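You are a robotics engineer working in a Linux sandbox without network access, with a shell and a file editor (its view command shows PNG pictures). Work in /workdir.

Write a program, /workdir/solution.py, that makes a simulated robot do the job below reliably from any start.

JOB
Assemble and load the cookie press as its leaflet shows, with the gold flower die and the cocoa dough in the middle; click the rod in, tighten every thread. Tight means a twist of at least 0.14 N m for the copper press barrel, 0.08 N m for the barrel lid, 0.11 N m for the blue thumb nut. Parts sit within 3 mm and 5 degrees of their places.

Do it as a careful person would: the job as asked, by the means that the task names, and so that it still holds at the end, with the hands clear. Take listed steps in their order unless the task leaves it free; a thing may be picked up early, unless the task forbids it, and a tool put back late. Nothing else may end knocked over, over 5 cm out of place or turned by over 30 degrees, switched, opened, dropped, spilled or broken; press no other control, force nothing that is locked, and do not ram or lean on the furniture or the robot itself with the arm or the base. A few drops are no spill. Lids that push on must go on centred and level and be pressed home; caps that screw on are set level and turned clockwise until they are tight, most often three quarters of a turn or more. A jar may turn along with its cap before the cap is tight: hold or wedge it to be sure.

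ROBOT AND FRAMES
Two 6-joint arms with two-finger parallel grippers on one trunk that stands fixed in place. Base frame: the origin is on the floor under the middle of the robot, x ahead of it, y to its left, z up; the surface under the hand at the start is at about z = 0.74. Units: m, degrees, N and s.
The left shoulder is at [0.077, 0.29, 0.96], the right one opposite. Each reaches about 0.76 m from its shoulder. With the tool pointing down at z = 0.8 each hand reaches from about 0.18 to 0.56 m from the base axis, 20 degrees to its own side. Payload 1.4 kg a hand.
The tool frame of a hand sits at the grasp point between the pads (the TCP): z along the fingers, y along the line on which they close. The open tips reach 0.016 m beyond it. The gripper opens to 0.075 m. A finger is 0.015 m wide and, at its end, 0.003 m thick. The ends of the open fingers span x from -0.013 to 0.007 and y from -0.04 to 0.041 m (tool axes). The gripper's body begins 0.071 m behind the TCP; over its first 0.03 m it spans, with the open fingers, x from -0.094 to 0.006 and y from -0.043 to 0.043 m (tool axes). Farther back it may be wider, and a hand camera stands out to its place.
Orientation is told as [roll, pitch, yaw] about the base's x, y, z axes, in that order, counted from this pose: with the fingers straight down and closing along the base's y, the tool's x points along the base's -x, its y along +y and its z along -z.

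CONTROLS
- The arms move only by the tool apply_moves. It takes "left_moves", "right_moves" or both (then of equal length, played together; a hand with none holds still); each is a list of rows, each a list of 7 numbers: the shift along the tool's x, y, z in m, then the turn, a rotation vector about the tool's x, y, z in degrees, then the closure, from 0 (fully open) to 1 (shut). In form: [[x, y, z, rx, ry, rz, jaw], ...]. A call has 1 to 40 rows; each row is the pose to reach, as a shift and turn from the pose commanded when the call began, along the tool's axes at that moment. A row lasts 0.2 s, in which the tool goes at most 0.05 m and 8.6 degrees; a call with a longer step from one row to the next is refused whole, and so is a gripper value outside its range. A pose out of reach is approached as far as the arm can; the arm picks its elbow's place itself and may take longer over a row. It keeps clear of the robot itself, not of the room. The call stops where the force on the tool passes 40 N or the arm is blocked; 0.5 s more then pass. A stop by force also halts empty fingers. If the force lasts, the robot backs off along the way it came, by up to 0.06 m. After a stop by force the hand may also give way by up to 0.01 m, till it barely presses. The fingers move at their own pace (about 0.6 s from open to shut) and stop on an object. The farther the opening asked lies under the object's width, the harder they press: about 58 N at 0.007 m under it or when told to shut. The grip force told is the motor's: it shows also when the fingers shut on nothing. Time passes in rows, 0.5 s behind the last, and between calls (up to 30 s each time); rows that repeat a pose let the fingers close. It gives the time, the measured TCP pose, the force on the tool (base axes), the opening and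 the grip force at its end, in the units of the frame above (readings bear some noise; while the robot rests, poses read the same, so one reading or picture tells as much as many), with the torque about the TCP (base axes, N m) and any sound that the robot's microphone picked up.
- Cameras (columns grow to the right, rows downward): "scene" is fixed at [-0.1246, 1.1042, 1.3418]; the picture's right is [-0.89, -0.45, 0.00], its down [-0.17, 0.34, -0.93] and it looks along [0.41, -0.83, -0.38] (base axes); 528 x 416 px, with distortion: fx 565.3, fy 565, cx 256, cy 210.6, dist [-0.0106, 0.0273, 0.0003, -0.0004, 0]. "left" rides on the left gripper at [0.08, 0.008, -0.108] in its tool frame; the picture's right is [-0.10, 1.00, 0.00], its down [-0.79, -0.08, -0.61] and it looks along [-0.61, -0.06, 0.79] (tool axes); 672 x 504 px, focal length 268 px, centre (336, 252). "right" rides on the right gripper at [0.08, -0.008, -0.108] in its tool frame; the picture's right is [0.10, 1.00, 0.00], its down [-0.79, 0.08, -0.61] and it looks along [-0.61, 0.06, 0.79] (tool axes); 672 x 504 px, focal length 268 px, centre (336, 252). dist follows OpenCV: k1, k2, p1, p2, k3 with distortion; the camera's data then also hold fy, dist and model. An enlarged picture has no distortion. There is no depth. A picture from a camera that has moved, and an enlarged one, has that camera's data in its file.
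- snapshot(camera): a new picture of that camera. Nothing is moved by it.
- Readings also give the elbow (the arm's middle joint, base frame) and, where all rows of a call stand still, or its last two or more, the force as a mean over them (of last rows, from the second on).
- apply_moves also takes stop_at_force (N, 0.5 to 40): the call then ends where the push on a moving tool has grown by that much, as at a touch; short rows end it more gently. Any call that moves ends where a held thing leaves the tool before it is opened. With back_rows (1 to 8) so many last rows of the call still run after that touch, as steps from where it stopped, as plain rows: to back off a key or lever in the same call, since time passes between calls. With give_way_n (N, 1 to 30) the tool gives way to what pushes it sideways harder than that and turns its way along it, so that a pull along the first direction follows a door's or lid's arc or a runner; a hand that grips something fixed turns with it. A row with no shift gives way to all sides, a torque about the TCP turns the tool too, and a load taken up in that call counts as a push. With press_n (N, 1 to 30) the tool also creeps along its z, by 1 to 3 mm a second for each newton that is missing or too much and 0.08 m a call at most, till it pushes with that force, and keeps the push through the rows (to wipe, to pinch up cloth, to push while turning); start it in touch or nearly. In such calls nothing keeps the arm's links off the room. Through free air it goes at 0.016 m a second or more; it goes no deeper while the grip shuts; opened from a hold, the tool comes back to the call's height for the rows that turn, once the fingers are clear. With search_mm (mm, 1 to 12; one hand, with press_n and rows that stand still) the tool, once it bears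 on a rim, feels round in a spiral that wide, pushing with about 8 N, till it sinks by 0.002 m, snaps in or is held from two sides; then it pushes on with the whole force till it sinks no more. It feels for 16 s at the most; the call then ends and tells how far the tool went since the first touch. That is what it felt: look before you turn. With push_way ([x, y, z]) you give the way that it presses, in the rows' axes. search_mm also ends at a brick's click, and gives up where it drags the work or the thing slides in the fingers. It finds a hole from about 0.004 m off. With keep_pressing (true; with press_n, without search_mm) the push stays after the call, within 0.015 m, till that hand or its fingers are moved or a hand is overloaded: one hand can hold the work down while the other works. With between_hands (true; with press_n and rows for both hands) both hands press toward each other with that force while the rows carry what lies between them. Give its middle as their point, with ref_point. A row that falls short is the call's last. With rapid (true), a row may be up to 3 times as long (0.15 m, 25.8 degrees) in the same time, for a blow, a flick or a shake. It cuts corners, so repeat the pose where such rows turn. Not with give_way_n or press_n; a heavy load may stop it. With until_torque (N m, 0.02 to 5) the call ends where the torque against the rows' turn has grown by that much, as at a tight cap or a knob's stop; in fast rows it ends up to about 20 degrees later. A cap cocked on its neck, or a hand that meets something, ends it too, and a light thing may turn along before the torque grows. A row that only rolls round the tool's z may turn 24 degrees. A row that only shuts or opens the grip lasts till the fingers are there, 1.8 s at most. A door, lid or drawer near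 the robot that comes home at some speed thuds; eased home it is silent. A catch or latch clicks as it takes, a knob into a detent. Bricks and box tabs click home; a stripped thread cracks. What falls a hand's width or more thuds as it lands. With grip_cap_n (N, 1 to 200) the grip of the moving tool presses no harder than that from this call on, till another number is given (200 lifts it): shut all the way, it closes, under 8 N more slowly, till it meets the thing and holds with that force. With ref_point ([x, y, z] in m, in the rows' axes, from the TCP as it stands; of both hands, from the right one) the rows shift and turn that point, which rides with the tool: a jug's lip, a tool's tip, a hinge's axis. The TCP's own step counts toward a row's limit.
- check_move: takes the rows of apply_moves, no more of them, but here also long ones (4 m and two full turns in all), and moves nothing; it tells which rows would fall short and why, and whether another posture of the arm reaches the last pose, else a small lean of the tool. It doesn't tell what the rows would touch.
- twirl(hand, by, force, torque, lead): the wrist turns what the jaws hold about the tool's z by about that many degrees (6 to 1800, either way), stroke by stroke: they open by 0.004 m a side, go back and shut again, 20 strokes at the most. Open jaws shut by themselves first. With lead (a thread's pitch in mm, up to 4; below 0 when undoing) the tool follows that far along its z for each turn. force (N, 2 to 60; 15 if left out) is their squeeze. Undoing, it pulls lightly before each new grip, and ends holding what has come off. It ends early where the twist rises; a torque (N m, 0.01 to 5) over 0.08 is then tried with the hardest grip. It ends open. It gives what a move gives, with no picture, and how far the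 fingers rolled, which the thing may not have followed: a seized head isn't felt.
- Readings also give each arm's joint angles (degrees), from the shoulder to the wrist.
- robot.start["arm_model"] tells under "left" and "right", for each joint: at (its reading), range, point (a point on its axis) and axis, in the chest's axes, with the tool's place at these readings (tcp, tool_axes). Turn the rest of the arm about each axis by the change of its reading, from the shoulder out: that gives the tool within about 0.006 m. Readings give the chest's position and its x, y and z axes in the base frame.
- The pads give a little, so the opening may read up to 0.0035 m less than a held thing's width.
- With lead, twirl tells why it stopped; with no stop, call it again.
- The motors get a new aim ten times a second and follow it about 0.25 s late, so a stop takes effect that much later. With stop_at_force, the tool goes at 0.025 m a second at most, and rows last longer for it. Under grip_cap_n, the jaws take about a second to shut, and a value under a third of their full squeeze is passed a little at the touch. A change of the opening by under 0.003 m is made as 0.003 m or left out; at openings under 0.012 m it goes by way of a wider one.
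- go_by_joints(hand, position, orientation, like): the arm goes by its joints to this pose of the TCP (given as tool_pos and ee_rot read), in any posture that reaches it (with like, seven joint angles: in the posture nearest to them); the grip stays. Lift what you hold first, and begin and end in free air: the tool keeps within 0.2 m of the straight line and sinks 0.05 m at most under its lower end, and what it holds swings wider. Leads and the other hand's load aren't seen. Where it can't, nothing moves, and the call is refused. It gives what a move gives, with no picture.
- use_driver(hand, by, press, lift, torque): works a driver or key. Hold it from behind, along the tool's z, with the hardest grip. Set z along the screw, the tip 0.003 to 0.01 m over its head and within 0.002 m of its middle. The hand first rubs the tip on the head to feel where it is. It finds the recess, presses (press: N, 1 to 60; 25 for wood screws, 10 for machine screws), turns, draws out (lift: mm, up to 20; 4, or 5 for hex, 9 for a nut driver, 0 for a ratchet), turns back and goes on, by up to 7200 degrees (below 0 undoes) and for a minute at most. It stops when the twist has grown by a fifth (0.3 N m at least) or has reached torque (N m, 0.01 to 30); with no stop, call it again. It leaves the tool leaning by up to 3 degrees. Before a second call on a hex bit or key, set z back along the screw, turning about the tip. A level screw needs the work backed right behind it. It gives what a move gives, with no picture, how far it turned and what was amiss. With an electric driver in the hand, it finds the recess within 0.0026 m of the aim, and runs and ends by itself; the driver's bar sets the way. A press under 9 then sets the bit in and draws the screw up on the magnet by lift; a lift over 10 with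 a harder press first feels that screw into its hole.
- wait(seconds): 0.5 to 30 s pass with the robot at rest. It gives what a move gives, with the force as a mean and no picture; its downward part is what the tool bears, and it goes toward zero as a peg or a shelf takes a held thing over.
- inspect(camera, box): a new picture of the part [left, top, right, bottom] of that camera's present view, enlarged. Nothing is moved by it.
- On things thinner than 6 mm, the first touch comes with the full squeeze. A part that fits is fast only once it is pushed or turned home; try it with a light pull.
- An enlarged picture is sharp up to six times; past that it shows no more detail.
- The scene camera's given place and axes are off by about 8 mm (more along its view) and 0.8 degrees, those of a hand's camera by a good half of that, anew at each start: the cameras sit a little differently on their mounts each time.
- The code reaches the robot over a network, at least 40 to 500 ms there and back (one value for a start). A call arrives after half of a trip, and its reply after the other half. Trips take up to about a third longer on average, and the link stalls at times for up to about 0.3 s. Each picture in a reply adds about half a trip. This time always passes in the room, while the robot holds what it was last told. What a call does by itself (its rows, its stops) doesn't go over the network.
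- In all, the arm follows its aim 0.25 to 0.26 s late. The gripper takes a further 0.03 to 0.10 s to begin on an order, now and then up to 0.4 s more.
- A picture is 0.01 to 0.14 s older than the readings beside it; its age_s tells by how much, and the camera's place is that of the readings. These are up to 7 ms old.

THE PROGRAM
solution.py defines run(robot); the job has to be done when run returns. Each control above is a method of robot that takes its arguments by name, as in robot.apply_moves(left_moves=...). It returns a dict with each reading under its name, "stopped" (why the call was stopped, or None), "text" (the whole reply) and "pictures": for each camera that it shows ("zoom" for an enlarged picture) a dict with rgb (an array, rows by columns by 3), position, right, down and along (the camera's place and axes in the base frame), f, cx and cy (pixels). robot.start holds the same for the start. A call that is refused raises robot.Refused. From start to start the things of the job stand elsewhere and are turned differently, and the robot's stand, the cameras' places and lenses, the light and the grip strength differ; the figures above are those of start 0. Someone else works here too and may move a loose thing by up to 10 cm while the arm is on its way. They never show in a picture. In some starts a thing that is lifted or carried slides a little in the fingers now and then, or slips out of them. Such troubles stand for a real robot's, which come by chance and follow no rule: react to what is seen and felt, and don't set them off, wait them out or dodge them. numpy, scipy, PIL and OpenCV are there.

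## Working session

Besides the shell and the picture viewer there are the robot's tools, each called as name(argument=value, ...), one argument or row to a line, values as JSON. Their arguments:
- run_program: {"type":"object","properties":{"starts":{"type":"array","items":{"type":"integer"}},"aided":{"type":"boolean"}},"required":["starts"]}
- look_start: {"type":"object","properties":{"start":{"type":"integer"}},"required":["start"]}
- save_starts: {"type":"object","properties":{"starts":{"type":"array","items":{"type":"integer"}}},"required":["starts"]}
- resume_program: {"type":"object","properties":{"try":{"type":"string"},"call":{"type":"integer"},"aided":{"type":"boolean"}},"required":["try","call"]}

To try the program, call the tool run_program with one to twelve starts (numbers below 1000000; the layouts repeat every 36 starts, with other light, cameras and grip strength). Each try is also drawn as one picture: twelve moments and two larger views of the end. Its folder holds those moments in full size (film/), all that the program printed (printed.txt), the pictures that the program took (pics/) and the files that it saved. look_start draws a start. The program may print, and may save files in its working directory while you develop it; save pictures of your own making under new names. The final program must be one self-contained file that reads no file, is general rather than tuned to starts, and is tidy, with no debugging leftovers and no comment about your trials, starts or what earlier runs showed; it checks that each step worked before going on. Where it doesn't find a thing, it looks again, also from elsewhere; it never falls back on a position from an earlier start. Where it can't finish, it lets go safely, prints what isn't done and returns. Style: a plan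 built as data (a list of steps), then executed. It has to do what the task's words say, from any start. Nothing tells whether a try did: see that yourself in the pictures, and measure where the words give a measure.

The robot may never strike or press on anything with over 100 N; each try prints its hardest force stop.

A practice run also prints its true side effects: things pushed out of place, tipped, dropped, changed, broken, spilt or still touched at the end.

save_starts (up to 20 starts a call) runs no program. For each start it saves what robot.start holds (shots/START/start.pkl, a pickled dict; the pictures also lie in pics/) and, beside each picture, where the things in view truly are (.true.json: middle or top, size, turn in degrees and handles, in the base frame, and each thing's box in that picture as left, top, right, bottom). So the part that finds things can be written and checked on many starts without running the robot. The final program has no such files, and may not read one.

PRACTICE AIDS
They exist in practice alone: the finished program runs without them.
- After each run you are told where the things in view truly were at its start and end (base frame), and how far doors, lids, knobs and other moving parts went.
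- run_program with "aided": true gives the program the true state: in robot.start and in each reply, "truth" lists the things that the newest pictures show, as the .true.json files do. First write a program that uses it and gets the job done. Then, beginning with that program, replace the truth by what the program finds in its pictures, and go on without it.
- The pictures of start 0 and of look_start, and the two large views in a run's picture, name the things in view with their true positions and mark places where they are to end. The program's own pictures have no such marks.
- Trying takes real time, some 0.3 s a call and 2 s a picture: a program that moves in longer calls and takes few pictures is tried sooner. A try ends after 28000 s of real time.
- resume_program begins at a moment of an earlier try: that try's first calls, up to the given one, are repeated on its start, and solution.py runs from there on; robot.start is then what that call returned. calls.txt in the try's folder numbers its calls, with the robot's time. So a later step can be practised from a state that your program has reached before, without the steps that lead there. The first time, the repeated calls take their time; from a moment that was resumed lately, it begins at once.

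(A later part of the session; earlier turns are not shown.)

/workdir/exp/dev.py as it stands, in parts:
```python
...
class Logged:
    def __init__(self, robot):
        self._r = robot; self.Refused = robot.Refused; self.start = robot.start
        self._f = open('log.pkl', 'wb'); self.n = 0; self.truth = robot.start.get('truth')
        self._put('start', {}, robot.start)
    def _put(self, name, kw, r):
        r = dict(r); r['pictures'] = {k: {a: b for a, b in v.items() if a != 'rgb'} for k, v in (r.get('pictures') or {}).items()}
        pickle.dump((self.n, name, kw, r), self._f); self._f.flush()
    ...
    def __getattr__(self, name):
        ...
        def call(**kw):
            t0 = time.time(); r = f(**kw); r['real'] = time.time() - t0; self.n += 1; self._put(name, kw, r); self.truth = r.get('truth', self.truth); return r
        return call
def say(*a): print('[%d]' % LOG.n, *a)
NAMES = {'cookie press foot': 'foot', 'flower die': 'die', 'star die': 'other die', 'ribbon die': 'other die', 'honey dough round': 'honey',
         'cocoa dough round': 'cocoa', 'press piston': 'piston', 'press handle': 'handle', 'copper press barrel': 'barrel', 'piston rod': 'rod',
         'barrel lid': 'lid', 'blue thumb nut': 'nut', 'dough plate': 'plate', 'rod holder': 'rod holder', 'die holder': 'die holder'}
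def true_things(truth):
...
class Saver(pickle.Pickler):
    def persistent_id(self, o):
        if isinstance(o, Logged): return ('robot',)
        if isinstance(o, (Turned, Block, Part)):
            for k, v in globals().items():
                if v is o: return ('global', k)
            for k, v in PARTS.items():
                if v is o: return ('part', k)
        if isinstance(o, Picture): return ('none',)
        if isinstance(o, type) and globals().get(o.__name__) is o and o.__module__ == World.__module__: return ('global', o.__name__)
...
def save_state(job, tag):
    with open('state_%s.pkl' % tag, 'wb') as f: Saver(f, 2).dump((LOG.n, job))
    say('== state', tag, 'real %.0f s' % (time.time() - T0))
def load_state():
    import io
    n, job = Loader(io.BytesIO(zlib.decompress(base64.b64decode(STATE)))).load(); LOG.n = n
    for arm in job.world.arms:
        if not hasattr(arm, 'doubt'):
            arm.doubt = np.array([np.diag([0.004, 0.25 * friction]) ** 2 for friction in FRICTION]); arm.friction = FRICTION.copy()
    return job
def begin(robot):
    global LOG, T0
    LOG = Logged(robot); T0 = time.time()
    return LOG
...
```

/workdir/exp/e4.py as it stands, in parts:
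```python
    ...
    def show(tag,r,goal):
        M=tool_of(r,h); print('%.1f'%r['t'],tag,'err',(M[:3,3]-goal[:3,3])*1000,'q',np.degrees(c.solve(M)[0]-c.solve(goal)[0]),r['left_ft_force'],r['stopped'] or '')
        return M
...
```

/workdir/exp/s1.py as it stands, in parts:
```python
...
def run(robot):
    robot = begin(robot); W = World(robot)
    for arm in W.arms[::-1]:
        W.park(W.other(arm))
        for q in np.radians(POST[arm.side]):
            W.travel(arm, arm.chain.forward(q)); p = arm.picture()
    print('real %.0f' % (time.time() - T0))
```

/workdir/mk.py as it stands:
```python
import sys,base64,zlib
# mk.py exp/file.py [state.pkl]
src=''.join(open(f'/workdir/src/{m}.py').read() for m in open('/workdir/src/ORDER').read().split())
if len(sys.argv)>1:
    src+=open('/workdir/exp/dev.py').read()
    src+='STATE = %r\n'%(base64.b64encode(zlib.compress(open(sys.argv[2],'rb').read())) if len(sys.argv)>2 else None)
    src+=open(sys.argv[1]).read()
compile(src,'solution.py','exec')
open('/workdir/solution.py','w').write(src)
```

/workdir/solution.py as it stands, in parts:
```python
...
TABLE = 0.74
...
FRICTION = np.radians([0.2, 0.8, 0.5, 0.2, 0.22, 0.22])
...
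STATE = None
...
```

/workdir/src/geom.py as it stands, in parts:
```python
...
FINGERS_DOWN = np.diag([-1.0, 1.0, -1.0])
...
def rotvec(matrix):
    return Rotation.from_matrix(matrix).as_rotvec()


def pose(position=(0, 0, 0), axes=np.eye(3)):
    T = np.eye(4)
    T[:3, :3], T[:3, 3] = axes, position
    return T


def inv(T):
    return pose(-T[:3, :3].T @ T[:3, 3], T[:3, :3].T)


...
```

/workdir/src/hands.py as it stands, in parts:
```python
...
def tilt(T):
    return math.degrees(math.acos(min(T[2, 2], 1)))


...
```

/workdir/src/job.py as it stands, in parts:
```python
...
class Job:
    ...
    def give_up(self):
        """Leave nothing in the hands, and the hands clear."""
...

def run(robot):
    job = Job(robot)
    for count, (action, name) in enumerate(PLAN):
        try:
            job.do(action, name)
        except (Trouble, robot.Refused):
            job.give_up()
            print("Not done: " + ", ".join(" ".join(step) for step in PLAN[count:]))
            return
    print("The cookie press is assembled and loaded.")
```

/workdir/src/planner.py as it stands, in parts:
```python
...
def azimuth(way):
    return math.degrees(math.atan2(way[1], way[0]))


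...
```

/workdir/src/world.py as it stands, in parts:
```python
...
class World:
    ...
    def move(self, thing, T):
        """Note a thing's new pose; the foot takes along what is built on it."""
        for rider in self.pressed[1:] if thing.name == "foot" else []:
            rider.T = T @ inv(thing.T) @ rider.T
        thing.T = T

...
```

```bash
cd /workdir && cat src/eyes.py src/sight.py src/shapes.py; cat dry.py
```

```text
SURVEY = {
    "left": [(2, 14, 76, 71, 101, -87), (60, -7, 109, 74, 119, -69), (13, 2, 91, 80, 92, -13), (12, 23, 65, 81, 83, -13),
             (38, -6, 85, 81, 98, 21), (-3, 8, 88, 77, 81, 34), (22, -10, 101, 81, 87, 39), (40, 11, 85, 80, 94, 73),
             (3, 20, 61, 80, 74, 83), (10, 46, 58, 76, 90, 55), (45, 45, 58, 76, 100, -40), (-11, 45, 60, 80, 75, -80)],
    "right": [(45, 1, 101, 51, 112, -82), (62, 8, 82, 64, 114, -80), (20, 11, 72, 78, 87, -47), (37, 20, 69, 76, 88, -16),
              (41, 37, 41, 81, 76, 37), (34, 28, 60, 81, 66, 50), (39, 18, 76, 79, 80, 50), (13, 9, 88, 70, 60, 53),
              (58, 20, 66, 74, 90, 54), (35, 46, 58, 76, 90, 55), (57, 45, 58, 76, 100, -40), (22, 45, 60, 80, 75, -80)],
}
FROM_AFAR = np.array([0.003, 0.003, 0.0015, 0.01, 0.01, 0.12])
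DIE_SEATS = [pose([x, 0, 0.02]) for x in (-0.08, 0, 0.08)]


class Eyes:
    """Finding the things on the table."""

    def __init__(self, world):
        self.world = world

    def look_round(self, arm, postures):
        pictures = []
        self.world.park(self.world.other(arm))
        for q in np.radians(postures):
            if not arm.held:
                arm.open_on_the_way(0.075)
            if self.world.clearance(arm, q[None])[0] > 0.03:
                self.world.travel(arm, arm.chain.forward(q))
                pictures.append(arm.picture())
        return pictures

    def landmark(self, thing, pictures):
        """Sightings of a thing in pictures whose poses are still some degrees off: those on which most of them agree."""
        found = []
        for picture in pictures:
            for T, score in patches([picture], LOOKS[thing.name], 2):
                way = T[:3, 3] - picture.T[:3, 3]
                side = unit(np.cross(way, UP))
                thing.T = T
                fit = self.world.find(picture, thing, [0.004, 0.004, 0.06 * np.linalg.norm(way), 0.04, 0.04, 0.04],
                                      np.array([side, np.cross(unit(way), side), unit(way)]).T, count=2)
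                if fit and fit.support > 0.55:
                    found.append((picture, fit, score * (fit.support - 0.5)))
        thing.T = None
        if not found:
            return []
        places = np.array([fit.T[:2, 3] for _, fit, _ in found])
        near = spatial.distance.cdist(places, places) < 0.045
        agreed = near[np.argmax(near @ [weight for _, _, weight in found])]
        thing.T = pose([*np.median(places[agreed], 0), TABLE])
        return [(picture, thing, apply(inv(picture.T), thing.middle(fit.T))) for (picture, fit, _), ok in zip(found, agreed) if ok]

    def fits(self, thing, T, pictures, count):
        """Fits of a thing, put at T, in the pictures that show that place best."""
        i, j = np.rint((T[:2, 3] - GRID[0, 0]) / CELL).astype(int).clip(8, np.array(GRID.shape[:2]) - 9)
        weights = [from_above(picture, 0.012)[1][i - 8:i + 9, j - 8:j + 9].min() for picture in pictures]
        thing.T = T
        found = [(pictures[k], self.world.find(pictures[k], thing, FROM_AFAR, count=1))
                 for k in np.argsort(weights)[::-1][:count] if weights[k] > 0]
        return [(picture, fit) for picture, fit in found if fit]

    def search(self, thing, pictures, near=None):
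        """Find a thing by its colour and check it by its edges; near is a place and a distance to keep to."""
        look, before = LOOKS[thing.name], thing.T
        taken = [other for other in self.world.standing() if other is not thing and other.name not in BEDS.get(thing.name, ())
                 and not (thing.name == "foot" and other in self.world.pressed)]
        best = 0.55, None
        for T, score in patches(pictures, look, 10, near):
            if any(other.distance(T[:3, 3] + look.height * UP) < 0.004 for other in taken):
                continue
            for lie in look.lies:
                guess = shifted(T @ lie, self.world.ground(thing, T[:3, 3]) * UP)
                found = [fit for _, fit in self.fits(thing, guess, pictures, 5)]
                merit = np.mean([fit.merit for fit in found] or 0) + 0.2 * score
                if merit > best[0]:
                    turn = np.median([rotvec(fit.T[:3, :3] @ guess[:3, :3].T)[2] for fit in found])
                    shift = np.median([thing.middle(fit.T) for fit in found], 0) - thing.middle(guess)
                    best = merit, shifted(turned(guess, turn * UP, thing.middle(guess)), shift * [1, 1, 0])
            if best[0] > 0.88:
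                break
        thing.T = before
        if best[1] is not None:
            self.world.move(thing, best[1])
        return best[1] is not None

    def look_for(self, thing):
        """Find a thing again, from those postures first that look at where it was."""
        last, pictures = thing.middle(), []

        def askance(arm, posture):
            seen = apply(inv(arm.chain.forward(np.radians(posture)) @ arm.mount), last)
            return np.linalg.norm(seen[:2]) / max(seen[2], 0.01) + 4 * np.linalg.norm(seen)

        views = {arm: sorted(SURVEY[arm.side], key=lambda posture: askance(arm, posture)) for arm in self.world.arms}
        first, second = sorted(views, key=lambda arm: (bool(arm.held), askance(arm, views[arm][0])))
        for arm, postures, near in ((first, views[first][:4], (last, 0.14)), (first, views[first][4:], (last, 0.25)),
                                    (second, views[second], None)):
            pictures += self.look_round(arm, postures)
            if pictures and self.search(thing, pictures, near):
                return True
        return False

    def take_stock(self, pictures):
        """Calibrate the arms and find everything in the pictures. Gives the names of what is missing."""
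        world = self.world
        world.things = [Thing(name) for name in ("foot", "lid", "nut")]
        sightings = [sighting for thing in world.things for sighting in self.landmark(thing, pictures)]
        if len(sightings) < 8:
            return ["foot"]
        world.calibrate(sightings, pictures)
        world.things, missing = [], []
        for name in ("die holder", "plate", "cocoa", "honey", "honey", "foot", "lid", "nut", "barrel", "rod holder", "handle", "piston"):
            thing = Thing(name)
            if name == "die holder":
                thing.body += [(DIE, seat) for seat in DIE_SEATS]
            bed = [other for other in world.things if other.name in BEDS.get(name, ())]
            if not self.search(thing, pictures, (bed[0].T[:3, 3], 0.075) if bed else None):
                missing.append(name)
                continue
            world.things.append(thing)
            if name == "die holder":
                self.sort_dies(thing, pictures)
            if name == "rod holder":
                world.things.append(Thing("rod", shifted(thing.T, 0.008 * UP)))
        marks = [thing for thing in world.things if thing.name not in ("rod", "barrel", "plate", "die holder")]
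        world.calibrate([(picture, thing, apply(inv(picture.T), thing.middle(fit.T))) for thing in marks
                         for picture, fit in self.fits(thing, thing.T, pictures, 24) if fit.support > 0.55], pictures)
        for thing in world.things:
            if thing.name in ("barrel", "plate", "die holder"):
                self.search(thing, pictures, (thing.middle(), 0.03))
        if not missing:
            world.named("rod").T[:2, 3] = world.named("rod holder").T[:2, 3]
        self.map_table(pictures)
        return missing

    def sort_dies(self, holder, pictures):
        gold = colour_map(pictures, LOOKS["die"].height, LOOKS["die"].colour)[0]
        seats = [holder.T @ seat for seat in DIE_SEATS]
        seats.sort(key=lambda T: -gold[np.linalg.norm(GRID - T[:2, 3], axis=-1) < 0.02].mean())
        holder.body = holder.body[:1]
        self.world.things += [Thing(name, T) for name, T in zip(("die", "other die", "other die"), seats)]

    def map_table(self, pictures):
        """The table's outline, and blocks for whatever else stands on it: a large one is the leaflet, leaning back."""
        share, weight = colour_map(pictures, 0.0, bare)
        free = cv2.morphologyEx(np.uint8(share > 0.5), cv2.MORPH_OPEN, np.ones((5, 5)))
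        labels, _ = ndimage.label(free)
        top = labels == np.argmax(np.bincount(labels[labels > 0]))
        self.world.table = spatial.ConvexHull(GRID[top]).equations
        known = np.zeros(top.shape, np.uint8)
        for thing in self.world.things:
            cv2.fillConvexPoly(known, cv2.convexHull(np.int32((thing.corners()[:, :2] - GRID[0, 0]) / CELL)[:, ::-1].copy()), 1)
        rest = (share < 0.3) & (weight > 0.05) & (self.world.inside(GRID) > 0.006) & (cv2.dilate(known, np.ones((7, 7))) == 0)
        labels, count = ndimage.label(cv2.morphologyEx(np.uint8(rest), cv2.MORPH_OPEN, np.ones((9, 9))))
        for cells in (GRID[labels == k + 1] for k in range(count)):
            plan = cells[spatial.ConvexHull(cells).vertices] * 1000
            height = 265 if np.ptp(cells[:, 1]) > 0.25 and len(cells) * CELL ** 2 > 0.025 else 45
            corners = np.vstack([np.c_[plan, np.zeros(len(plan))], np.c_[plan + [0.55 * height, 0], np.full(len(plan), height)]])
            self.world.things.append(Thing("clutter", pose(TABLE * UP), [Block(corners)]))


CELL = 0.003
GRID = np.dstack(np.meshgrid(np.arange(0.12, 0.9, CELL), np.arange(-0.42, 0.68, CELL), indexing="ij"))


def over(value, limit, softness=0.06):
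    return 0.5 + 0.5 * np.tanh((value - limit) / softness)


def from_above(picture, height):
    """The picture laid on a level plane: colours (red/green, blue/green, brightness; logs, the table's taken off) and weights."""
    if height not in picture.maps:
        points = np.dstack([GRID, np.full(GRID.shape[:2], TABLE + height)])
        seen = apply(inv(picture.T), points)
        pixels = picture.project(seen)
        shown = picture.shows(pixels) & (seen[..., 2] > 0.03) & ~picture.hides(pixels)
        far = np.linalg.norm(seen, axis=-1)
        weight = shown * ((picture.T[2, 3] - TABLE) / far) ** 3 * 0.3 / far
        r, g, b = np.moveaxis(np.log(picture.sample(picture.smooth, pixels) + 8), -1, 0)
        colour = np.dstack([r - g, b - g, (r + g + b) / 3])
        middle = shown & (np.abs(GRID - [0.43, 0.15]) < [0.17, 0.28]).all(-1)
        colour -= np.median(colour[middle], 0) if middle.sum() > 300 else np.nan
        picture.maps[height] = np.nan_to_num(colour).astype(np.float32), (weight * np.isfinite(colour[..., 0])).astype(np.float32)
    return picture.maps[height]


def colour_map(pictures, height, test):
    """How far each cell passes a colour test, over all the pictures, and how well it was seen."""
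    maps = [from_above(picture, height) for picture in pictures]
    weight = sum(w for _, w in maps)
    return sum(test(*np.moveaxis(colour, -1, 0)) * w for colour, w in maps) / (weight + 1e-3), weight


def patches(pictures, look, count, near=None):
    """Level poses (best first) at which a patch of the look's colour and size stands out from what is round it."""
    share, _ = colour_map(pictures, look.height, look.colour)
    length, width = look.size
    half = int((length / 2 + 0.02) / CELL)
    offsets = np.dstack(np.mgrid[-half:half + 1, -half:half + 1]) * CELL
    yaws = np.radians(np.arange(0, 180, 1 / length if length > width else 180))
    scores = []
    for yaw in yaws:
        along, across = np.moveaxis(np.abs(offsets @ rot(yaw * UP)[:2, :2]), -1, 0)
        out = np.hypot(np.maximum(along - (length - width) / 2, 0), across) - width / 2
        inside, rim = out < -0.001, (out > 0.004) & (out < 0.016)
        scores.append(cv2.filter2D(share, -1, (inside / inside.sum() - look.apart * rim / rim.sum()).astype(np.float32)))
    best, way = np.max(scores, 0), np.argmax(scores, 0)
    if near is not None:
        best[np.linalg.norm(GRID - near[0][:2], axis=-1) > near[1]] = 0
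    found = []
    while len(found) < count and best.max() > 0.15:
        at = np.unravel_index(best.argmax(), best.shape)
        found.append((pose([*GRID[at], TABLE], rot(yaws[way[at]] * UP)), best[at]))
        best[np.linalg.norm(GRID - GRID[at], axis=-1) < 0.4 * length + 0.01] = 0
    return found


class Look:
    """How a thing shows from above: a test of its colour, its size and the height it shows at (mm), and the ways it may lie."""

    def __init__(self, colour, size, height, lies=(np.eye(4),), apart=1.0):
        self.colour, self.lies, self.apart = colour, lies, apart
        self.size, self.height = np.array(size) / 1000, height / 1000


def blue(r, b, light):
    return over(b - r, 0.45)


def wooden(r, b, light):
    return over(r - b, 0.35) * over(-r, -0.36)


def bare(r, b, light):
    return over(-abs(r - b), -0.07, 0.02) * over(light, -0.7)


def lying(radius, length, slope):
    """The two ways in which a round thing lies along x, with its own x down."""
    flat = pose([0, 0, radius], rot([0, math.radians(90 - slope), 0])) @ pose([0, 0, -length / 2])
    return flat, pose(axes=rot(math.pi * UP)) @ flat


LOOKS = {
    "foot": Look(blue, (80, 80), 12),
    "lid": Look(blue, (56, 56), 12),
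    "nut": Look(blue, (27, 27), 12),
    "die holder": Look(lambda r, b, light: over(r - b, 0.12) / 2 + over(r - b, 0.35) / 2, (248, 60), 12),
    "die": Look(lambda r, b, light: over(-b - r, 0.3), (47, 47), 25),
    "plate": Look(lambda r, b, light: np.clip(0.4 + 2.5 * light + 2 * np.clip(r - b, -0.2, 0.2), -0.5, 1), (164, 164), 10),
    "cocoa": Look(lambda r, b, light: over(r, 0.19) * over(-light, 0.22, 0.1), (39, 39), 25),
    "honey": Look(lambda r, b, light: over(-b, 0.22) * over(light, -0.15, 0.1), (39, 39), 25),
    "barrel": Look(lambda r, b, light: over(r, 0.33) * over(-b, 0.22), (118, 50), 25, lying(0.0252, 0.112, 1.5)),
    "rod holder": Look(wooden, (62, 62), 25, spun(np.eye(4), (0, 30, 60))),
    "handle": Look(lambda r, b, light: over(r, 0.17) * over(-light, 0.05, 0.1), (88, 20), 12),
    "piston": Look(lambda r, b, light: np.clip(0.5 + 1.5 * light, -1, 1.5) * over(-abs(r - b), -0.2), (41, 41), 12),
}


def rounded(length, width, radius):
    a = np.radians([0, 30, 60, 90])
    corner = np.array([length, width]) / 2 - radius + radius * np.stack([np.cos(a), np.sin(a)], 1)
    half = np.vstack([corner, corner[::-1] * [-1, 1]])
    return np.vstack([half, -half])


def rectangle(length, width):
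    return np.array([(1, 1), (-1, 1), (-1, -1), (1, -1)]) * [length / 2, width / 2]


FOOT = Turned([(39, 0), (40, 0), (40, 3), (28.5, 15.6), (28.5, 32), (27.5, 33), (25.7, 33), (24.5, 31.5), (24.5, 17),
               (20, 17), (20, 13), (25, 13)], [1, 2, 5, 6, 9, 10], [2, 3])
DIE = Turned([(0, 0), (22.5, 0), (23.5, 1), (23.5, 6.8), (20.3, 6.8), (20.3, 1.9), (0, 1.9)], [2, 3, 4, 5], [2])
BARREL = Turned([(22, 0), (23.2, 0), (23.7, 0.9), (23.7, 9), (24, 9.2), (24, 97.5), (26.5, 100), (24, 101), (24, 111.3),
                 (23.3, 112), (22, 112)], [0, 2, 6, 7, 9, 10], [4, 7])
DOUGH = Turned([(0, 0), (18, 0), (19.5, 1.6), (19.5, 25.2), (18.3, 28.6), (10, 29.7), (0, 30)], [], [2], soft=[1, 2, 3, 4])
PISTON = Turned([(0, 0), (19.5, 0), (20.5, 1.4), (20.5, 10), (19.5, 11), (9, 11), (9, 26), (6.35, 26), (5.3, 25), (5.3, 11),
                 (0, 11)], [2, 3, 4, 6, 7, 8], [2, 5])
SHAFT = Turned([(0, 0), (5, 0), (5, 71.9), (0, 71.9)], [1, 2], [1])
SQUARE = prism(rectangle(7.07, 7.07), 72, 82, uprights=True, floor=False)
STUD = Turned([(0, 82.1), (2.85, 82.1), (2.85, 84.5), (2.85, 92.5), (2, 94), (0, 94)], [4], [2, 3])
LID = Turned([(25, 0), (27, 0), (28.2, 1.5), (28.2, 12.8), (26.7, 15.4), (10.9, 15.4), (9.9, 22.3), (6.5, 22.3), (5.6, 21.3),
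              (5.6, 12), (25, 12)], [4, 5, 6, 7, 8], [2], soft=[1, 2, 3])
HANDLE = prism(rounded(88, 20, 8), 0, 12, [rectangle(9, 9)])
NUT = Turned([(0, 0), (11.5, 0), (12.6, 1.5), (12.6, 12.7), (11.5, 14.7), (6, 16.8), (0, 17)], [], [2], soft=[1, 2, 3, 4, 5])
PLATE = Turned([(0, 0), (62, 0), (83, 8), (83, 11), (76, 11), (60, 3.7), (0, 3.7)], [3], [])
ROD_HOLDER = prism(rectangle(56, 56), 0, 32, uprights=True)
DIE_HOLDER = prism(rectangle(236, 60), 0, 12, uprights=True)
SHELF = prism(rectangle(300, 920), 820, 895)
from dv import *
from t24 import truth
import traceback
class Dry:
    class Refused(Exception): pass
    def __init__(s):
        s.start=Fake('runs/059_start1').start; s.n=0; s.t=0; s.q={}; s.cart={}; s.aim={}; s.w={'left':.075,'right':.075}; s.f={'left':0,'right':0}; s.low=(1,); s.step=None
    def bind(s,job):
        s.job=job
        for a in job.world.arms: s.q[a.side]=s.aim[a.side]=a.reading.copy()
    def reply(s,text='',tq=0):
        r={'stopped':None,'text':text}; s.n+=1; s.t+=0.7
        for a in s.job.world.arms:
            T=a.told.forward(s.q[a.side])
            for k,v in dict(tool_pos=T[:3,3],ee_rot=rpy(T[:3,:3]),width=s.w[a.side],grasp_force=s.f[a.side],ft_force=[0,0,0],torque=[0,0,tq]).items(): r[a.side+'_'+k]=v
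        return r
    def wait(s,seconds): return s.reply(tq=s.tq)
    def apply_moves(s,left_moves=None,right_moves=None,**kw):
        side='left' if left_moves else 'right'; rows=np.array(left_moves or right_moves); a=getattr(s.job.world,side); T=s.cart.setdefault(side,a.told.forward(s.aim[side])); s.t+=0.2*len(rows); s.cart[side]=T@pose(rows[-1,:3],rot(np.radians(rows[-1,3:6])))
        for r in rows:
            s.aim[side],room=a.told.solve(T@pose(r[:3],rot(np.radians(r[3:6]))))
            if room<-0.04 and s.low!=s.step: s.low=s.step; print('   out of range',s.step,'%.2f'%room,np.degrees(s.aim[side]).round(),[f.name for f in traceback.extract_stack()][1:-2])
            s.q[side]=np.clip(s.q[side],s.aim[side]-FRICTION,s.aim[side]+FRICTION)
        if 'grip_cap_n' in kw: s.q[side]=s.aim[side].copy()
        w=0.0751*(1-rows[-1,6]); want=getattr(s,'want',0)
        s.w[side],s.f[side]=(max(w,want-0.001),3) if w<want and (w==0 or want>0.035 and w>want-.004) else (w,0)
        if w==0 and a.anchored: s.w[side]=0.009
        s.tq=0.3 if s.step and s.step[0]=='screw' and s.job.world.named(s.step[1]).screwed>360*THREADS[s.step[1]].turns-65 else 0
        return s.reply('heard: snap',s.tq)
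def layout(W,s):
    cal=pickle.load(open(f'cal/{s if 1<=s<=12 else 4}.pkl','rb')); W.table=cal['table']
    if 1<=s<=12: W.things=[Thing(n,T) for n,T in cal['things'] if n!='clutter']+[Thing('clutter',pose(TABLE*UP),[Block(c*1000)]) for c in cal['clutter']]
    else:
        W.things=true_things(truth(s)); names=[t.name for t in W.things]
        if 'rod holder' not in names: W.things.append(Thing('rod holder',shifted(W.named('rod').T,-0.008*UP)))
        if 'rod' not in names: W.things.append(Thing('rod',shifted(W.named('rod holder').T,0.008*UP)))
        x=min(t.corners()[:,0].min() for t in W.things)-0.02
        W.table=spatial.ConvexHull([(x,-.27),(x,.6),(.85,.6),(.85,-.27)]).equations
Hands.close_up=lambda s,*a: None
def _spot(s,arm,thing,*a,**k): s.world.robot.t+=0.3
Hands.spot=_spot; Hands.feel=lambda s,arm: None; Job.read_square=lambda *a: None
_shut=Hands.shut
def shut(s,arm,thing,force): s.world.robot.want=PARTS[thing.name].width; return _shut(s,arm,thing,force)
Hands.shut=shut
_take=Hands.take
def take(s,thing,move):
    OUT.append('%s:%s%.0f/%.0f'%(thing.name[:3],move.arm.side[0].upper(),tilt(move.start@move.grasp@pose(axes=FINGERS_DOWN)),move.cost)); return _take(s,thing,move)
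Hands.take=take
_sw=Planner.sweep
for s in map(int,sys.argv[1:] if __name__=='__main__' else []):
    r=Dry(); job=Job(r); r.bind(job); layout(job.world,s); OUT=[]; t0=time.time()
    try:
        for r.step in PLAN[1:]:
            getattr(job,r.step[0])(r.step[1])
            if len(sys.argv)==2: OUT.append('[%d %.0f]'%(r.n,r.t))
            if r.step[0]=='stand': OUT.append('%s@%.2f,%.2f'%(job.worker.side[0],*job.planner.site[:2]))
        err=''
    except Exception as e:
        err='FAIL %s %r %s'%(r.step,e,[f'{f.name}:{f.lineno}' for f in traceback.extract_tb(e.__traceback__)][1:])
    print(s,'%.0fs'%(time.time()-t0),r.n,'%.0f'%r.t,' '.join(OUT),err,flush=True)
```

```bash
cd /workdir && cat src/edges.py; cat dv.py; ls; ls exp
```

```text
class Picture:
    """One picture with its pinhole data. Points are given in the camera's frame."""

    def __init__(self, data):
        self.rgb = np.asarray(data["rgb"])[..., :3]
        self.f, self.centre = data["f"], np.array([data["cx"], data["cy"]]) - 0.5
        self.size = np.array(self.rgb.shape[1::-1])
        self.zoom = self.f / 267.6
        self.smooth = cv2.GaussianBlur(self.rgb.astype(np.float32), (0, 0), 0.8)
        self.maps = {}
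        gx, gy = (cv2.Sobel(self.smooth, cv2.CV_32F, dx, 1 - dx) / 8 for dx in (1, 0))
        xx, yy, xy = (np.einsum("ijk,ijk->ij", a, b) for a, b in ((gx, gx), (gy, gy), (gx, gy)))
        self.grain = max(math.sqrt(np.median(xx + yy)), 0.9)
        self.edge_ways = np.dstack([xx - yy, 2 * xy]) / (xx + yy + (3 * self.grain + 1.5) ** 2)[..., None]

    def project(self, points):
        return self.f * points[..., :2] / np.maximum(points[..., 2:], 1e-3) + self.centre

    def rays(self, pixels):
        flat = (np.asarray(pixels, float) - self.centre) / self.f
        return np.concatenate([flat, np.ones(flat.shape[:-1] + (1,))], -1)

    def shows(self, pixels, margin=3):
        return np.all((pixels >= margin) & (pixels < self.size - margin - 1), -1)

    def hides(self, pixels):
        """Which pixels show the camera's own hand."""
        mask = np.zeros(self.rgb.shape[:2], np.uint8)
        for shape, T in self.hand:
            cv2.fillConvexPoly(mask, cv2.convexHull(np.int32(self.project(apply(T, shape.corners)))), 1)
        return self.sample(cv2.dilate(mask, np.ones((9, 9), np.uint8)), pixels) > 0

    def sample(self, image, pixels):
        pixels = pixels.astype(np.float32)
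        return cv2.remap(image, pixels[..., 0], pixels[..., 1], cv2.INTER_LINEAR, borderMode=cv2.BORDER_REPLICATE)

    def contrast(self, pixels, normals, reach):
        """Strength of the colour change along each normal, in half-pixel steps out to +-reach."""
        steps = np.arange(-2 * reach - 2, 2 * reach + 3) / 2
        colour = self.sample(self.smooth, pixels[:, None] + steps[None, :, None] * normals[:, None])
        return steps[2:-2], np.linalg.norm(colour[:, 4:] - colour[:, :-4], axis=-1) / 2


class Turned:
    """A solid of revolution about z. The section runs anticlockwise in (r, z), in mm.

    rings and walls name the corners and the sides of the section that show as edges; soft rings show in outline only."""

    def __init__(self, section, rings, walls, soft=()):
        self.section = np.array(section, float) / 1000
        self.rings, self.walls, self.soft = list(rings) + list(soft), walls, soft
        self.radius, self.height = self.section.max(0)
        hull = spatial.ConvexHull(np.vstack([self.section, self.section * [-1, 1]]))
        self.faces = hull.equations[hull.equations[:, 0] > -1e-9]
        self.corners = np.array([(r * math.cos(a), r * math.sin(a), z) for r, z in hull.points[hull.vertices] if r > 0
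                                 for a in np.arange(10) * math.pi / 5])

    def distance(self, points):
        flat = np.stack([np.hypot(points[..., 0], points[..., 1]), points[..., 2]], -1)
        return (flat @ self.faces[:, :2].T + self.faces[:, 2]).max(-1)

    def outline(self, eye, spacing):
        points, tangents, groups = [], [], []
        for i in self.rings:
            r, z = self.section[i]
            count = max(16, int(2 * math.pi * r / spacing))
            a = np.arange(count) * 2 * math.pi / count
            if i in self.soft:
                out = eye[0] * np.cos(a) + eye[1] * np.sin(a) - r
                facing = [dz * out - dr * (eye[2] - z) for dr, dz in np.diff(self.section[i - 1:i + 2], axis=0)]
                a = a[facing[0] * facing[1] < 0]
            points.append(np.stack([r * np.cos(a), r * np.sin(a), np.full(len(a), z)], 1))
            tangents.append(np.stack([-np.sin(a), np.cos(a), np.zeros(len(a))], 1))
            groups.append(np.full(len(a), i))
        for i in self.walls:
            (r0, z0), (r1, z1) = self.section[i], self.section[i + 1]
            cosine = (r0 + (r1 - r0) / (z1 - z0) * (eye[2] - z0)) / max(np.hypot(eye[0], eye[1]), 1e-6)
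            if abs(cosine) < 1:
                count = max(2, int(math.hypot(r1 - r0, z1 - z0) / spacing))
                for a in math.atan2(eye[1], eye[0]) + np.array([1, -1]) * math.acos(cosine):
                    p0, p1 = (np.array([r * math.cos(a), r * math.sin(a), z]) for r, z in ((r0, z0), (r1, z1)))
                    points.append(p0 + (np.arange(count)[:, None] + 0.5) / count * (p1 - p0))
                    tangents.append(np.tile(unit(p1 - p0), (count, 1)))
                    groups.append(np.full(count, 100 + i))
        return np.concatenate(points), np.concatenate(tangents), np.concatenate(groups)

    def hides(self, points, eye):
        """Which points the solid hides from the eye."""
        way = unit(eye - points)
        far = np.linalg.norm(eye - points, axis=1)
        a0 = np.sum(way[:, :2] ** 2, 1)
        b0 = np.sum(way[:, :2] * points[:, :2], 1)
        c0 = np.sum(points[:, :2] ** 2, 1)
        hidden = np.zeros(len(points), bool)
        with np.errstate(all="ignore"):
            for (r0, z0), (r1, z1) in zip(self.section, np.roll(self.section, -1, 0)):
                if abs(z1 - z0) < 1e-6:
                    t = (z0 - points[:, 2]) / way[:, 2]
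                    r = np.sqrt(a0 * t * t + 2 * b0 * t + c0)
                    hidden |= (t > 6e-4) & (t < far) & (r > min(r0, r1)) & (r < max(r0, r1))
                    continue
                slope = (r1 - r0) / (z1 - z0)
                r, dr = r0 + slope * (points[:, 2] - z0), slope * way[:, 2]
                a, b, c = a0 - dr * dr, b0 - r * dr, c0 - r * r
                root = np.sqrt(b * b - a * c)
                for t in ((-b - root) / a, (-b + root) / a):
                    z = points[:, 2] + t * way[:, 2]
                    hidden |= (t > 6e-4) & (t < far) & (z > min(z0, z1)) & (z < max(z0, z1))
        return hidden


class Block:
    """The convex hull of some corners, with the straight lines on it that show as edges, in mm."""

    def __init__(self, corners, lines=()):
        self.corners = np.array(corners, float) / 1000
        self.faces = np.unique(spatial.ConvexHull(self.corners).equations.round(9), axis=0)
        self.lines = np.array(lines, float).reshape(-1, 2, 3) / 1000
        self.radius = np.linalg.norm(self.corners[:, :2], axis=1).max()
        self.height = self.corners[:, 2].max()

    def distance(self, points):
        return (points @ self.faces[:, :3].T + self.faces[:, 3]).max(-1)

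    def outline(self, eye, spacing):
        points, tangents = [np.zeros((0, 3))], [np.zeros((0, 3))]
        for a, b in self.lines:
            count = max(1, int(np.linalg.norm(b - a) / spacing))
            points.append(a + (np.arange(count)[:, None] + 0.5) / count * (b - a))
            tangents.append(np.tile(unit(b - a), (count, 1)))
        points = np.concatenate(points)
        return points, np.concatenate(tangents), np.zeros(len(points), int)

    def hides(self, points, eye):
        with np.errstate(all="ignore"):
            rate = unit(eye - points) @ self.faces[:, :3].T
            t = -(points @ self.faces[:, :3].T + self.faces[:, 3]) / rate
        enter = np.where(rate < 0, t, 0).max(1)
        leave = np.where(rate > 0, t, np.inf).min(1)
        return (leave > np.maximum(enter, 0) + 6e-4) & (enter < np.linalg.norm(eye - points, axis=1))


def prism(plan, bottom, top, marks=(), uprights=False, floor=True):
    """An upright block over a convex plan; marks are further outlines on its top."""
    loops = [np.c_[loop, np.full(len(loop), z)] for loop, z in [(plan, bottom), (plan, top)] + [(m, top) for m in marks]]
    lines = [pair for loop in loops[0 if floor else 1:] for pair in zip(loop, np.roll(loop, -1, 0))]
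    return Block(np.vstack(loops[:2]), lines + (list(zip(loops[0], loops[1])) if uprights else []))


def visible_edges(picture, solids, covers=(), spacing=5.0):
    """Edge points of (shape, pose) pairs that the picture shows: (owner, point, tangent, group)."""
    found = []
    for k, (shape, T) in enumerate(solids):
        points, tangents, groups = shape.outline(inv(T)[:3, 3], spacing * max(T[2, 3], 0.03) / picture.f)
        seen = apply(T, points)
        keep = np.flatnonzero(picture.shows(picture.project(seen)) & (seen[:, 2] > 0.02))
        for other, place in list(solids) + list(covers):
            back = inv(place)
            keep = keep[~other.hides(apply(back, seen[keep]), back[:3, 3])]
        found.append((np.full(len(keep), k), points[keep], tangents[keep], groups[keep]))
    return [np.concatenate(column) for column in zip(*found)]


def edge_pixels(picture, poses, owner, points, tangents):
    """Where edge points fall in the picture, and their normals there."""
    T = np.asarray(poses)[owner]
    seen = np.einsum("nij,nj->ni", T[:, :3, :3], points) + T[:, :3, 3]
    pixels = picture.project(seen)
    along = picture.project(seen + 1e-4 * np.einsum("nij,nj->ni", T[:, :3, :3], tangents)) - pixels
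    return pixels, unit(np.stack([along[:, 1], -along[:, 0] + 1e-12], 1))


def nearest_edges(picture, pixels, normals, reach):
    """Offset of the likeliest edge along each normal, and how sure it is (0 to 1)."""
    steps, strength = picture.contrast(pixels, normals, reach + 1)
    left, middle, right = strength[:, :-2], strength[:, 1:-1], strength[:, 2:]
    peak = (middle >= left) & (middle > right)
    merit = np.where(peak, middle / (middle + 12) * np.exp(-0.5 * (steps[1:-1] / (0.7 * reach)) ** 2), 0)
    best = merit.argmax(1)
    rows = np.arange(len(best))
    l, m, r = left[rows, best], middle[rows, best], right[rows, best]
    offset = steps[1:-1][best] + 0.25 * (l - r) / np.minimum(l - 2 * m + r, -1e-6)
    sure = np.clip((m - 1.6 * picture.grain) / (2 * picture.grain + 3), 0, 1) * (merit[rows, best] > 0)
    offset = np.where(sure > 0, offset, 0)
    return offset, sure * picture.shows(pixels + offset[:, None] * normals)


class Fit:
    """A pose found in a picture. support is the share of the expected edges that are there."""

    def __init__(self, T, support, seen, doubt):
        self.T, self.support, self.seen, self.doubt = T, support, seen, doubt
        self.merit = support - 0.006 * doubt


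def likely_shifts(picture, solids, covers, frame, spread, count):
    """Shifts (in the frame's axes) at which the outline of the solids matches the picture best."""
    poses = [T for _, T in solids]
    owner, points, tangents, _ = visible_edges(picture, solids, covers, 3.0)
    if len(owner) < 12:
        return []
    few = np.linspace(0, len(owner) - 1, min(len(owner), 140)).astype(int)
    owner, points, tangents = owner[few], points[few], tangents[few]
    pixels, normals = edge_pixels(picture, poses, owner, points, tangents)
    ways = np.stack([normals[:, 0] ** 2 - normals[:, 1] ** 2, 2 * normals[:, 0] * normals[:, 1]], 1)
    seen = np.einsum("nij,nj->ni", np.array(poses)[owner, :3, :3], points) + np.array(poses)[owner, :3, 3]
    motion = np.stack([picture.project(seen + 1e-4 * axis * s) - pixels for axis, s in zip(frame[:3, :3].T, spread)], -1) / 1e-4
    rates, axes = np.linalg.eigh(np.einsum("nik,nil->kl", motion, motion) / len(motion))
    rates = np.sqrt(np.maximum(rates, 1e-9))
    step = max(1.5, 3 * rates.max() / 16)
    grid = [np.linspace(-3, 3, 2 * n + 1) if n else np.zeros(1) for n in np.rint(3 * rates / step).astype(int)]
    tries = np.stack(np.meshgrid(*grid, indexing="ij"), -1).reshape(-1, 3)
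    tries = tries[np.sum(tries ** 2, 1) <= 9.5]
    shifts = tries @ axes.T * spread
    field = cv2.GaussianBlur(picture.edge_ways, (0, 0), 0.55 * step) * max(1.0, step / 3)
    at = picture.project(seen + (shifts @ frame[:3, :3].T)[:, None])
    score = np.einsum("tnk,nk->t", picture.sample(field, at), ways) / len(ways) - 0.005 * np.sum(tries ** 2, 1)
    best = []
    while len(best) < count and score.max() > -1:
        k = score.argmax()
        best.append((shifts[k], step))
        score[np.linalg.norm((tries - tries[k]) * rates, axis=1) < 2.5 * step] = -2
    return best


def locate(picture, body, guess, frame, spread, covers=(), count=3):
    """Fit a rigid body, a list of (shape, pose), to the picture's edges.

    guess is its likely pose; spread gives how far it may be off along and about the axes of frame."""
    spread = np.asarray(spread, float)

    def placed(x):
        T = frame @ pose(x[:3], rot(x[3:])) @ inv(frame) @ guess
        return T, [(shape, T @ at) for shape, at in body]

    fits = []
    for shift, step in likely_shifts(picture, placed(np.zeros(6))[1], covers, frame, spread[:3], count):
        x = np.r_[shift, np.zeros(3)]
        reaches = [int(r) for r in np.rint(np.geomspace(max(2 * step, 2 + picture.zoom), 2, 7))] + [2, 2]
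        for k, reach in enumerate(reaches):
            T, solids = placed(x)
            poses = [at for _, at in solids]
            if k in (0, 4):
                owner, points, tangents, _ = visible_edges(picture, solids, covers, 3.0)
            if len(owner) < 12:
                break
            pixels, normals = edge_pixels(picture, poses, owner, points, tangents)
            offset, sure = nearest_edges(picture, pixels, normals, reach)
            weight = sure / (1 + (offset / (0.3 * reach)) ** 2)
            seen = np.einsum("nij,nj->ni", np.array(poses)[owner, :3, :3], points) + np.array(poses)[owner, :3, 3]
            pull = np.c_[normals, -np.sum(normals * seen[:, :2], 1) / seen[:, 2]] * picture.f / seen[:, 2:]
            J = np.hstack([pull @ frame[:3, :3], np.cross(seen - apply(frame, x[:3]), pull) @ frame[:3, :3]])
            noise = (0.2 * reach) ** 2 + (6e-5 * picture.f / seen[:, 2].mean()) ** 2
            weight = weight / noise * min(0.5, 60 / len(weight))
            H = J.T @ (weight[:, None] * J) + np.diag(spread ** -2)
            x = x + np.linalg.solve(H, J.T @ (weight * offset) - x / spread ** 2)
        else:
            near = math.hypot(0.85, 1.8e-4 * picture.f / seen[:, 2].mean())
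            support = np.mean(sure * np.exp(-0.5 * (offset / near) ** 2))
            fits.append(Fit(placed(x)[0], support, 3.0 * len(owner) * seen[:, 2].mean() / picture.f, np.sum((x / spread) ** 2)))
    return max(fits, key=lambda fit: fit.merit, default=None)
import sys,json,pickle,glob,os,time
for _m in open('/workdir/src/ORDER').read().split(): exec(compile(open(f'/workdir/src/{_m}.py').read(),f'/workdir/src/{_m}.py','exec'))
_s=open('/workdir/exp/dev.py').read(); exec(_s[_s.index('NAMES ='):_s.index('def tell_truth')]); exec(_s[_s.index('def draw'):_s.index('_find =')])
from PIL import Image
np.set_printoptions(precision=2,suppress=True,linewidth=200)
def picdata(f):
    d=json.load(open(f[:-4]+'.json')); d['rgb']=np.array(Image.open(f).convert('RGB')); return d
def loadpic(f):
    d=picdata(f); p=Picture(d); p.T=camera_pose(d); p.name=f
    return p
def loadlog(run):
    L=[]; f=open(run+'/log.pkl','rb')
    while True:
        try: L.append(pickle.load(f))
        except EOFError: return L
class Fake:
    def __init__(s,run):
        s.L=loadlog(run); s.start=dict(s.L[0][3]); s.start['pictures']={h:picdata(f'{run}/pics/000_{h}.png') for h in ('left','right')}
def savemont(imgs,out='v/a.png',cols=3,scale=1):
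    if scale!=1: imgs=[cv2.resize(i,None,fx=scale,fy=scale,interpolation=cv2.INTER_AREA) for i in imgs]
    h=max(i.shape[0] for i in imgs); w=max(i.shape[1] for i in imgs); rows=(len(imgs)+cols-1)//cols
    M=np.zeros((h*rows,w*cols,3),np.uint8)
    for k,i in enumerate(imgs): M[(k//cols)*h:(k//cols)*h+i.shape[0],(k%cols)*w:(k%cols)*w+i.shape[1]]=i
    Image.fromarray(M).save(out)
class Loader(pickle.Unpickler):
    def persistent_load(self, p):
        return None if p[0] in('robot','none') else PARTS[p[1]] if p[0] == 'part' else globals()[p[1]]
def loadstate(f): return Loader(open(f,'rb')).load()[1]
cal
camfit.py
dims.py
dims2.py
dims3.py
dry.py
dv.py
errm.py
exp
fing.py
fing2.py
lay.py
mk.py
mont.py
pics
runs
shots
solution.py
src
src_old
start0
sv.py
t1.py
t10.py
t11.py
t12.py
t13.py
t14.py
t15.py
t16.py
t17.py
t18.py
t19.py
t2.py
t20.py
t21.py
t22.py
t23.py
t24.py
t25.py
t26.py
t27.py
t28.py
t29.py
t3.py
t30.py
t31.py
t32.py
t33.py
t34.py
t35.py
t36.py
t4.py
t40.py
t41.py
t42.py
t43.py
t5.py
t6.py
t7.py
t8.py
t9.py
v
common.py
dev.py
e2.py
e3.py
e4.py
e5.py
m1.py
m10.py
m11.py
m12.py
m13.py
m14.py
m15.py
m16.py
m17.py
m18.py
m19.py
m2.py
m20.py
m21.py
m22.py
m23.py
m24.py
m25.py
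m26.py
m27.py
m28.py
m3.py
m4.py
m5.py
m6.py
m7.py
m8.py
m9.py
s1.py
```

```bash
cd /workdir && python3 - <<'E'
s=open('exp/dev.py').read()
s=s.replace("def say(*a): print('[%d]' % LOG.n, *a)","def say(*a):\n    with open('trace.txt', 'a') as f: _print('[%d]' % LOG.n, *a, file=f)\n_print = print\ndef print(*a): say('!!', *a); _print('[%d]' % LOG.n, *a)")
s=s.replace("""    for arm in job.world.arms:
        if not hasattr(arm, 'doubt'):
            arm.doubt = np.array([np.diag([0.004, 0.25 * friction]) ** 2 for friction in FRICTION]); arm.friction = FRICTION.copy()
""","")
s=s.replace("if isinstance(o, (Turned, Block, Part)):","if isinstance(o, (Turned, Block, Part)) :")
s=s.replace("self.n += 1; self._put(name, kw, r);","self.n += 1; self.t = r.get('t', self.t); self._put(name, kw, r); [say('  HEARD', l) for l in r['text'].splitlines() if 'heard' in l]; r['stopped'] and say('  STOPPED', r['stopped']);")
s=s.replace("self.n = 0;","self.n = 0; self.t = 0;")
s=s.replace("say('== state', tag, 'real %.0f s' % (time.time() - T0))","say('== state', tag, 't %.0f real %.0f s' % (LOG.t, time.time() - T0))")
s+='''
def traced(cls, name, show):
    f = getattr(cls, name)
    def g(self, *a, **kw):
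        r = f(self, *a, **kw)
        say(' ', name, *show(self, r, *a, **kw)); return r
    setattr(cls, name, g)
traced(Hands, 'take', lambda s, r, thing, move: (thing.name, move.arm.side, 'cost %.1f lean %.0f' % (move.cost, tilt(move.start @ move.grasp @ pose(axes=FINGERS_DOWN))), 'w %.1f f %.1f' % (move.arm.width * 1000, move.arm.squeeze),
       'grip err', (inv(thing.grip) @ inv(move.grasp))[:3, 3] * 1000, np.degrees(rotvec((inv(thing.grip) @ inv(move.grasp))[:3, :3]))))
traced(Hands, 'lower', lambda s, r, arm, start, end, step: ('from %.1f to %.1f reached %.1f' % tuple((z - TABLE) * 1000 for z in (start[2, 3], end[2, 3], r)), 'off', (arm.held.T - end)[:2, 3] * 1000, 'tilt %.1f' % tilt(arm.held.T), 'F', arm.force))
traced(Hands, 'twist', lambda s, r, arm, thing, grip, angles, push, limit: (thing.name, 'asked %.0f screwed %.0f' % (angles[-1], thing.screwed), 'result', r, 'tq', arm.torque, 'F', arm.force, 'w %.1f' % (arm.width * 1000)))
traced(Job, 'in_place', lambda s, r, thing, arm=None: (thing.name, r, (inv(s.foot.T) @ thing.T)[:3, 3] * 1000, 'tilt %.1f' % tilt(inv(s.foot.T) @ thing.T)))
traced(Planner, 'choose_site', lambda s, r: (r[0].side, s.site, [t.name for t in r[1]]))
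traced(Job, 'read_square', lambda s, r, arm, rod: ('yaw %.1f' % (azimuth(rod.T[:3, 0]) % 90),))
def dev_run(robot, first=0, last=len(PLAN)):
    import traceback
    robot = begin(robot)
    job = load_state() if STATE else Job(robot)
    for count, (action, name) in list(enumerate(PLAN))[first:last]:
        try:
            say('== step', count, action, name)
            job.do(action, name)
            save_state(job, '%02d' % (count + 1))
        except (Trouble, robot.Refused):
            say(traceback.format_exc())
            job.give_up()
            print('Not done from', action, name)
            return job
        except Exception:
            print(traceback.format_exc()[-900:])
            return job
    print('done t %.0f real %.0f' % (LOG.t, time.time() - T0))
    return job
'''
open('exp/dev.py','w').write(s)
open('exp/full.py','w').write("def run(robot):\n    dev_run(robot)\n")
E
python3 mk.py exp/full.py && python3 -c "import solution"
```

```text
(no output)
```

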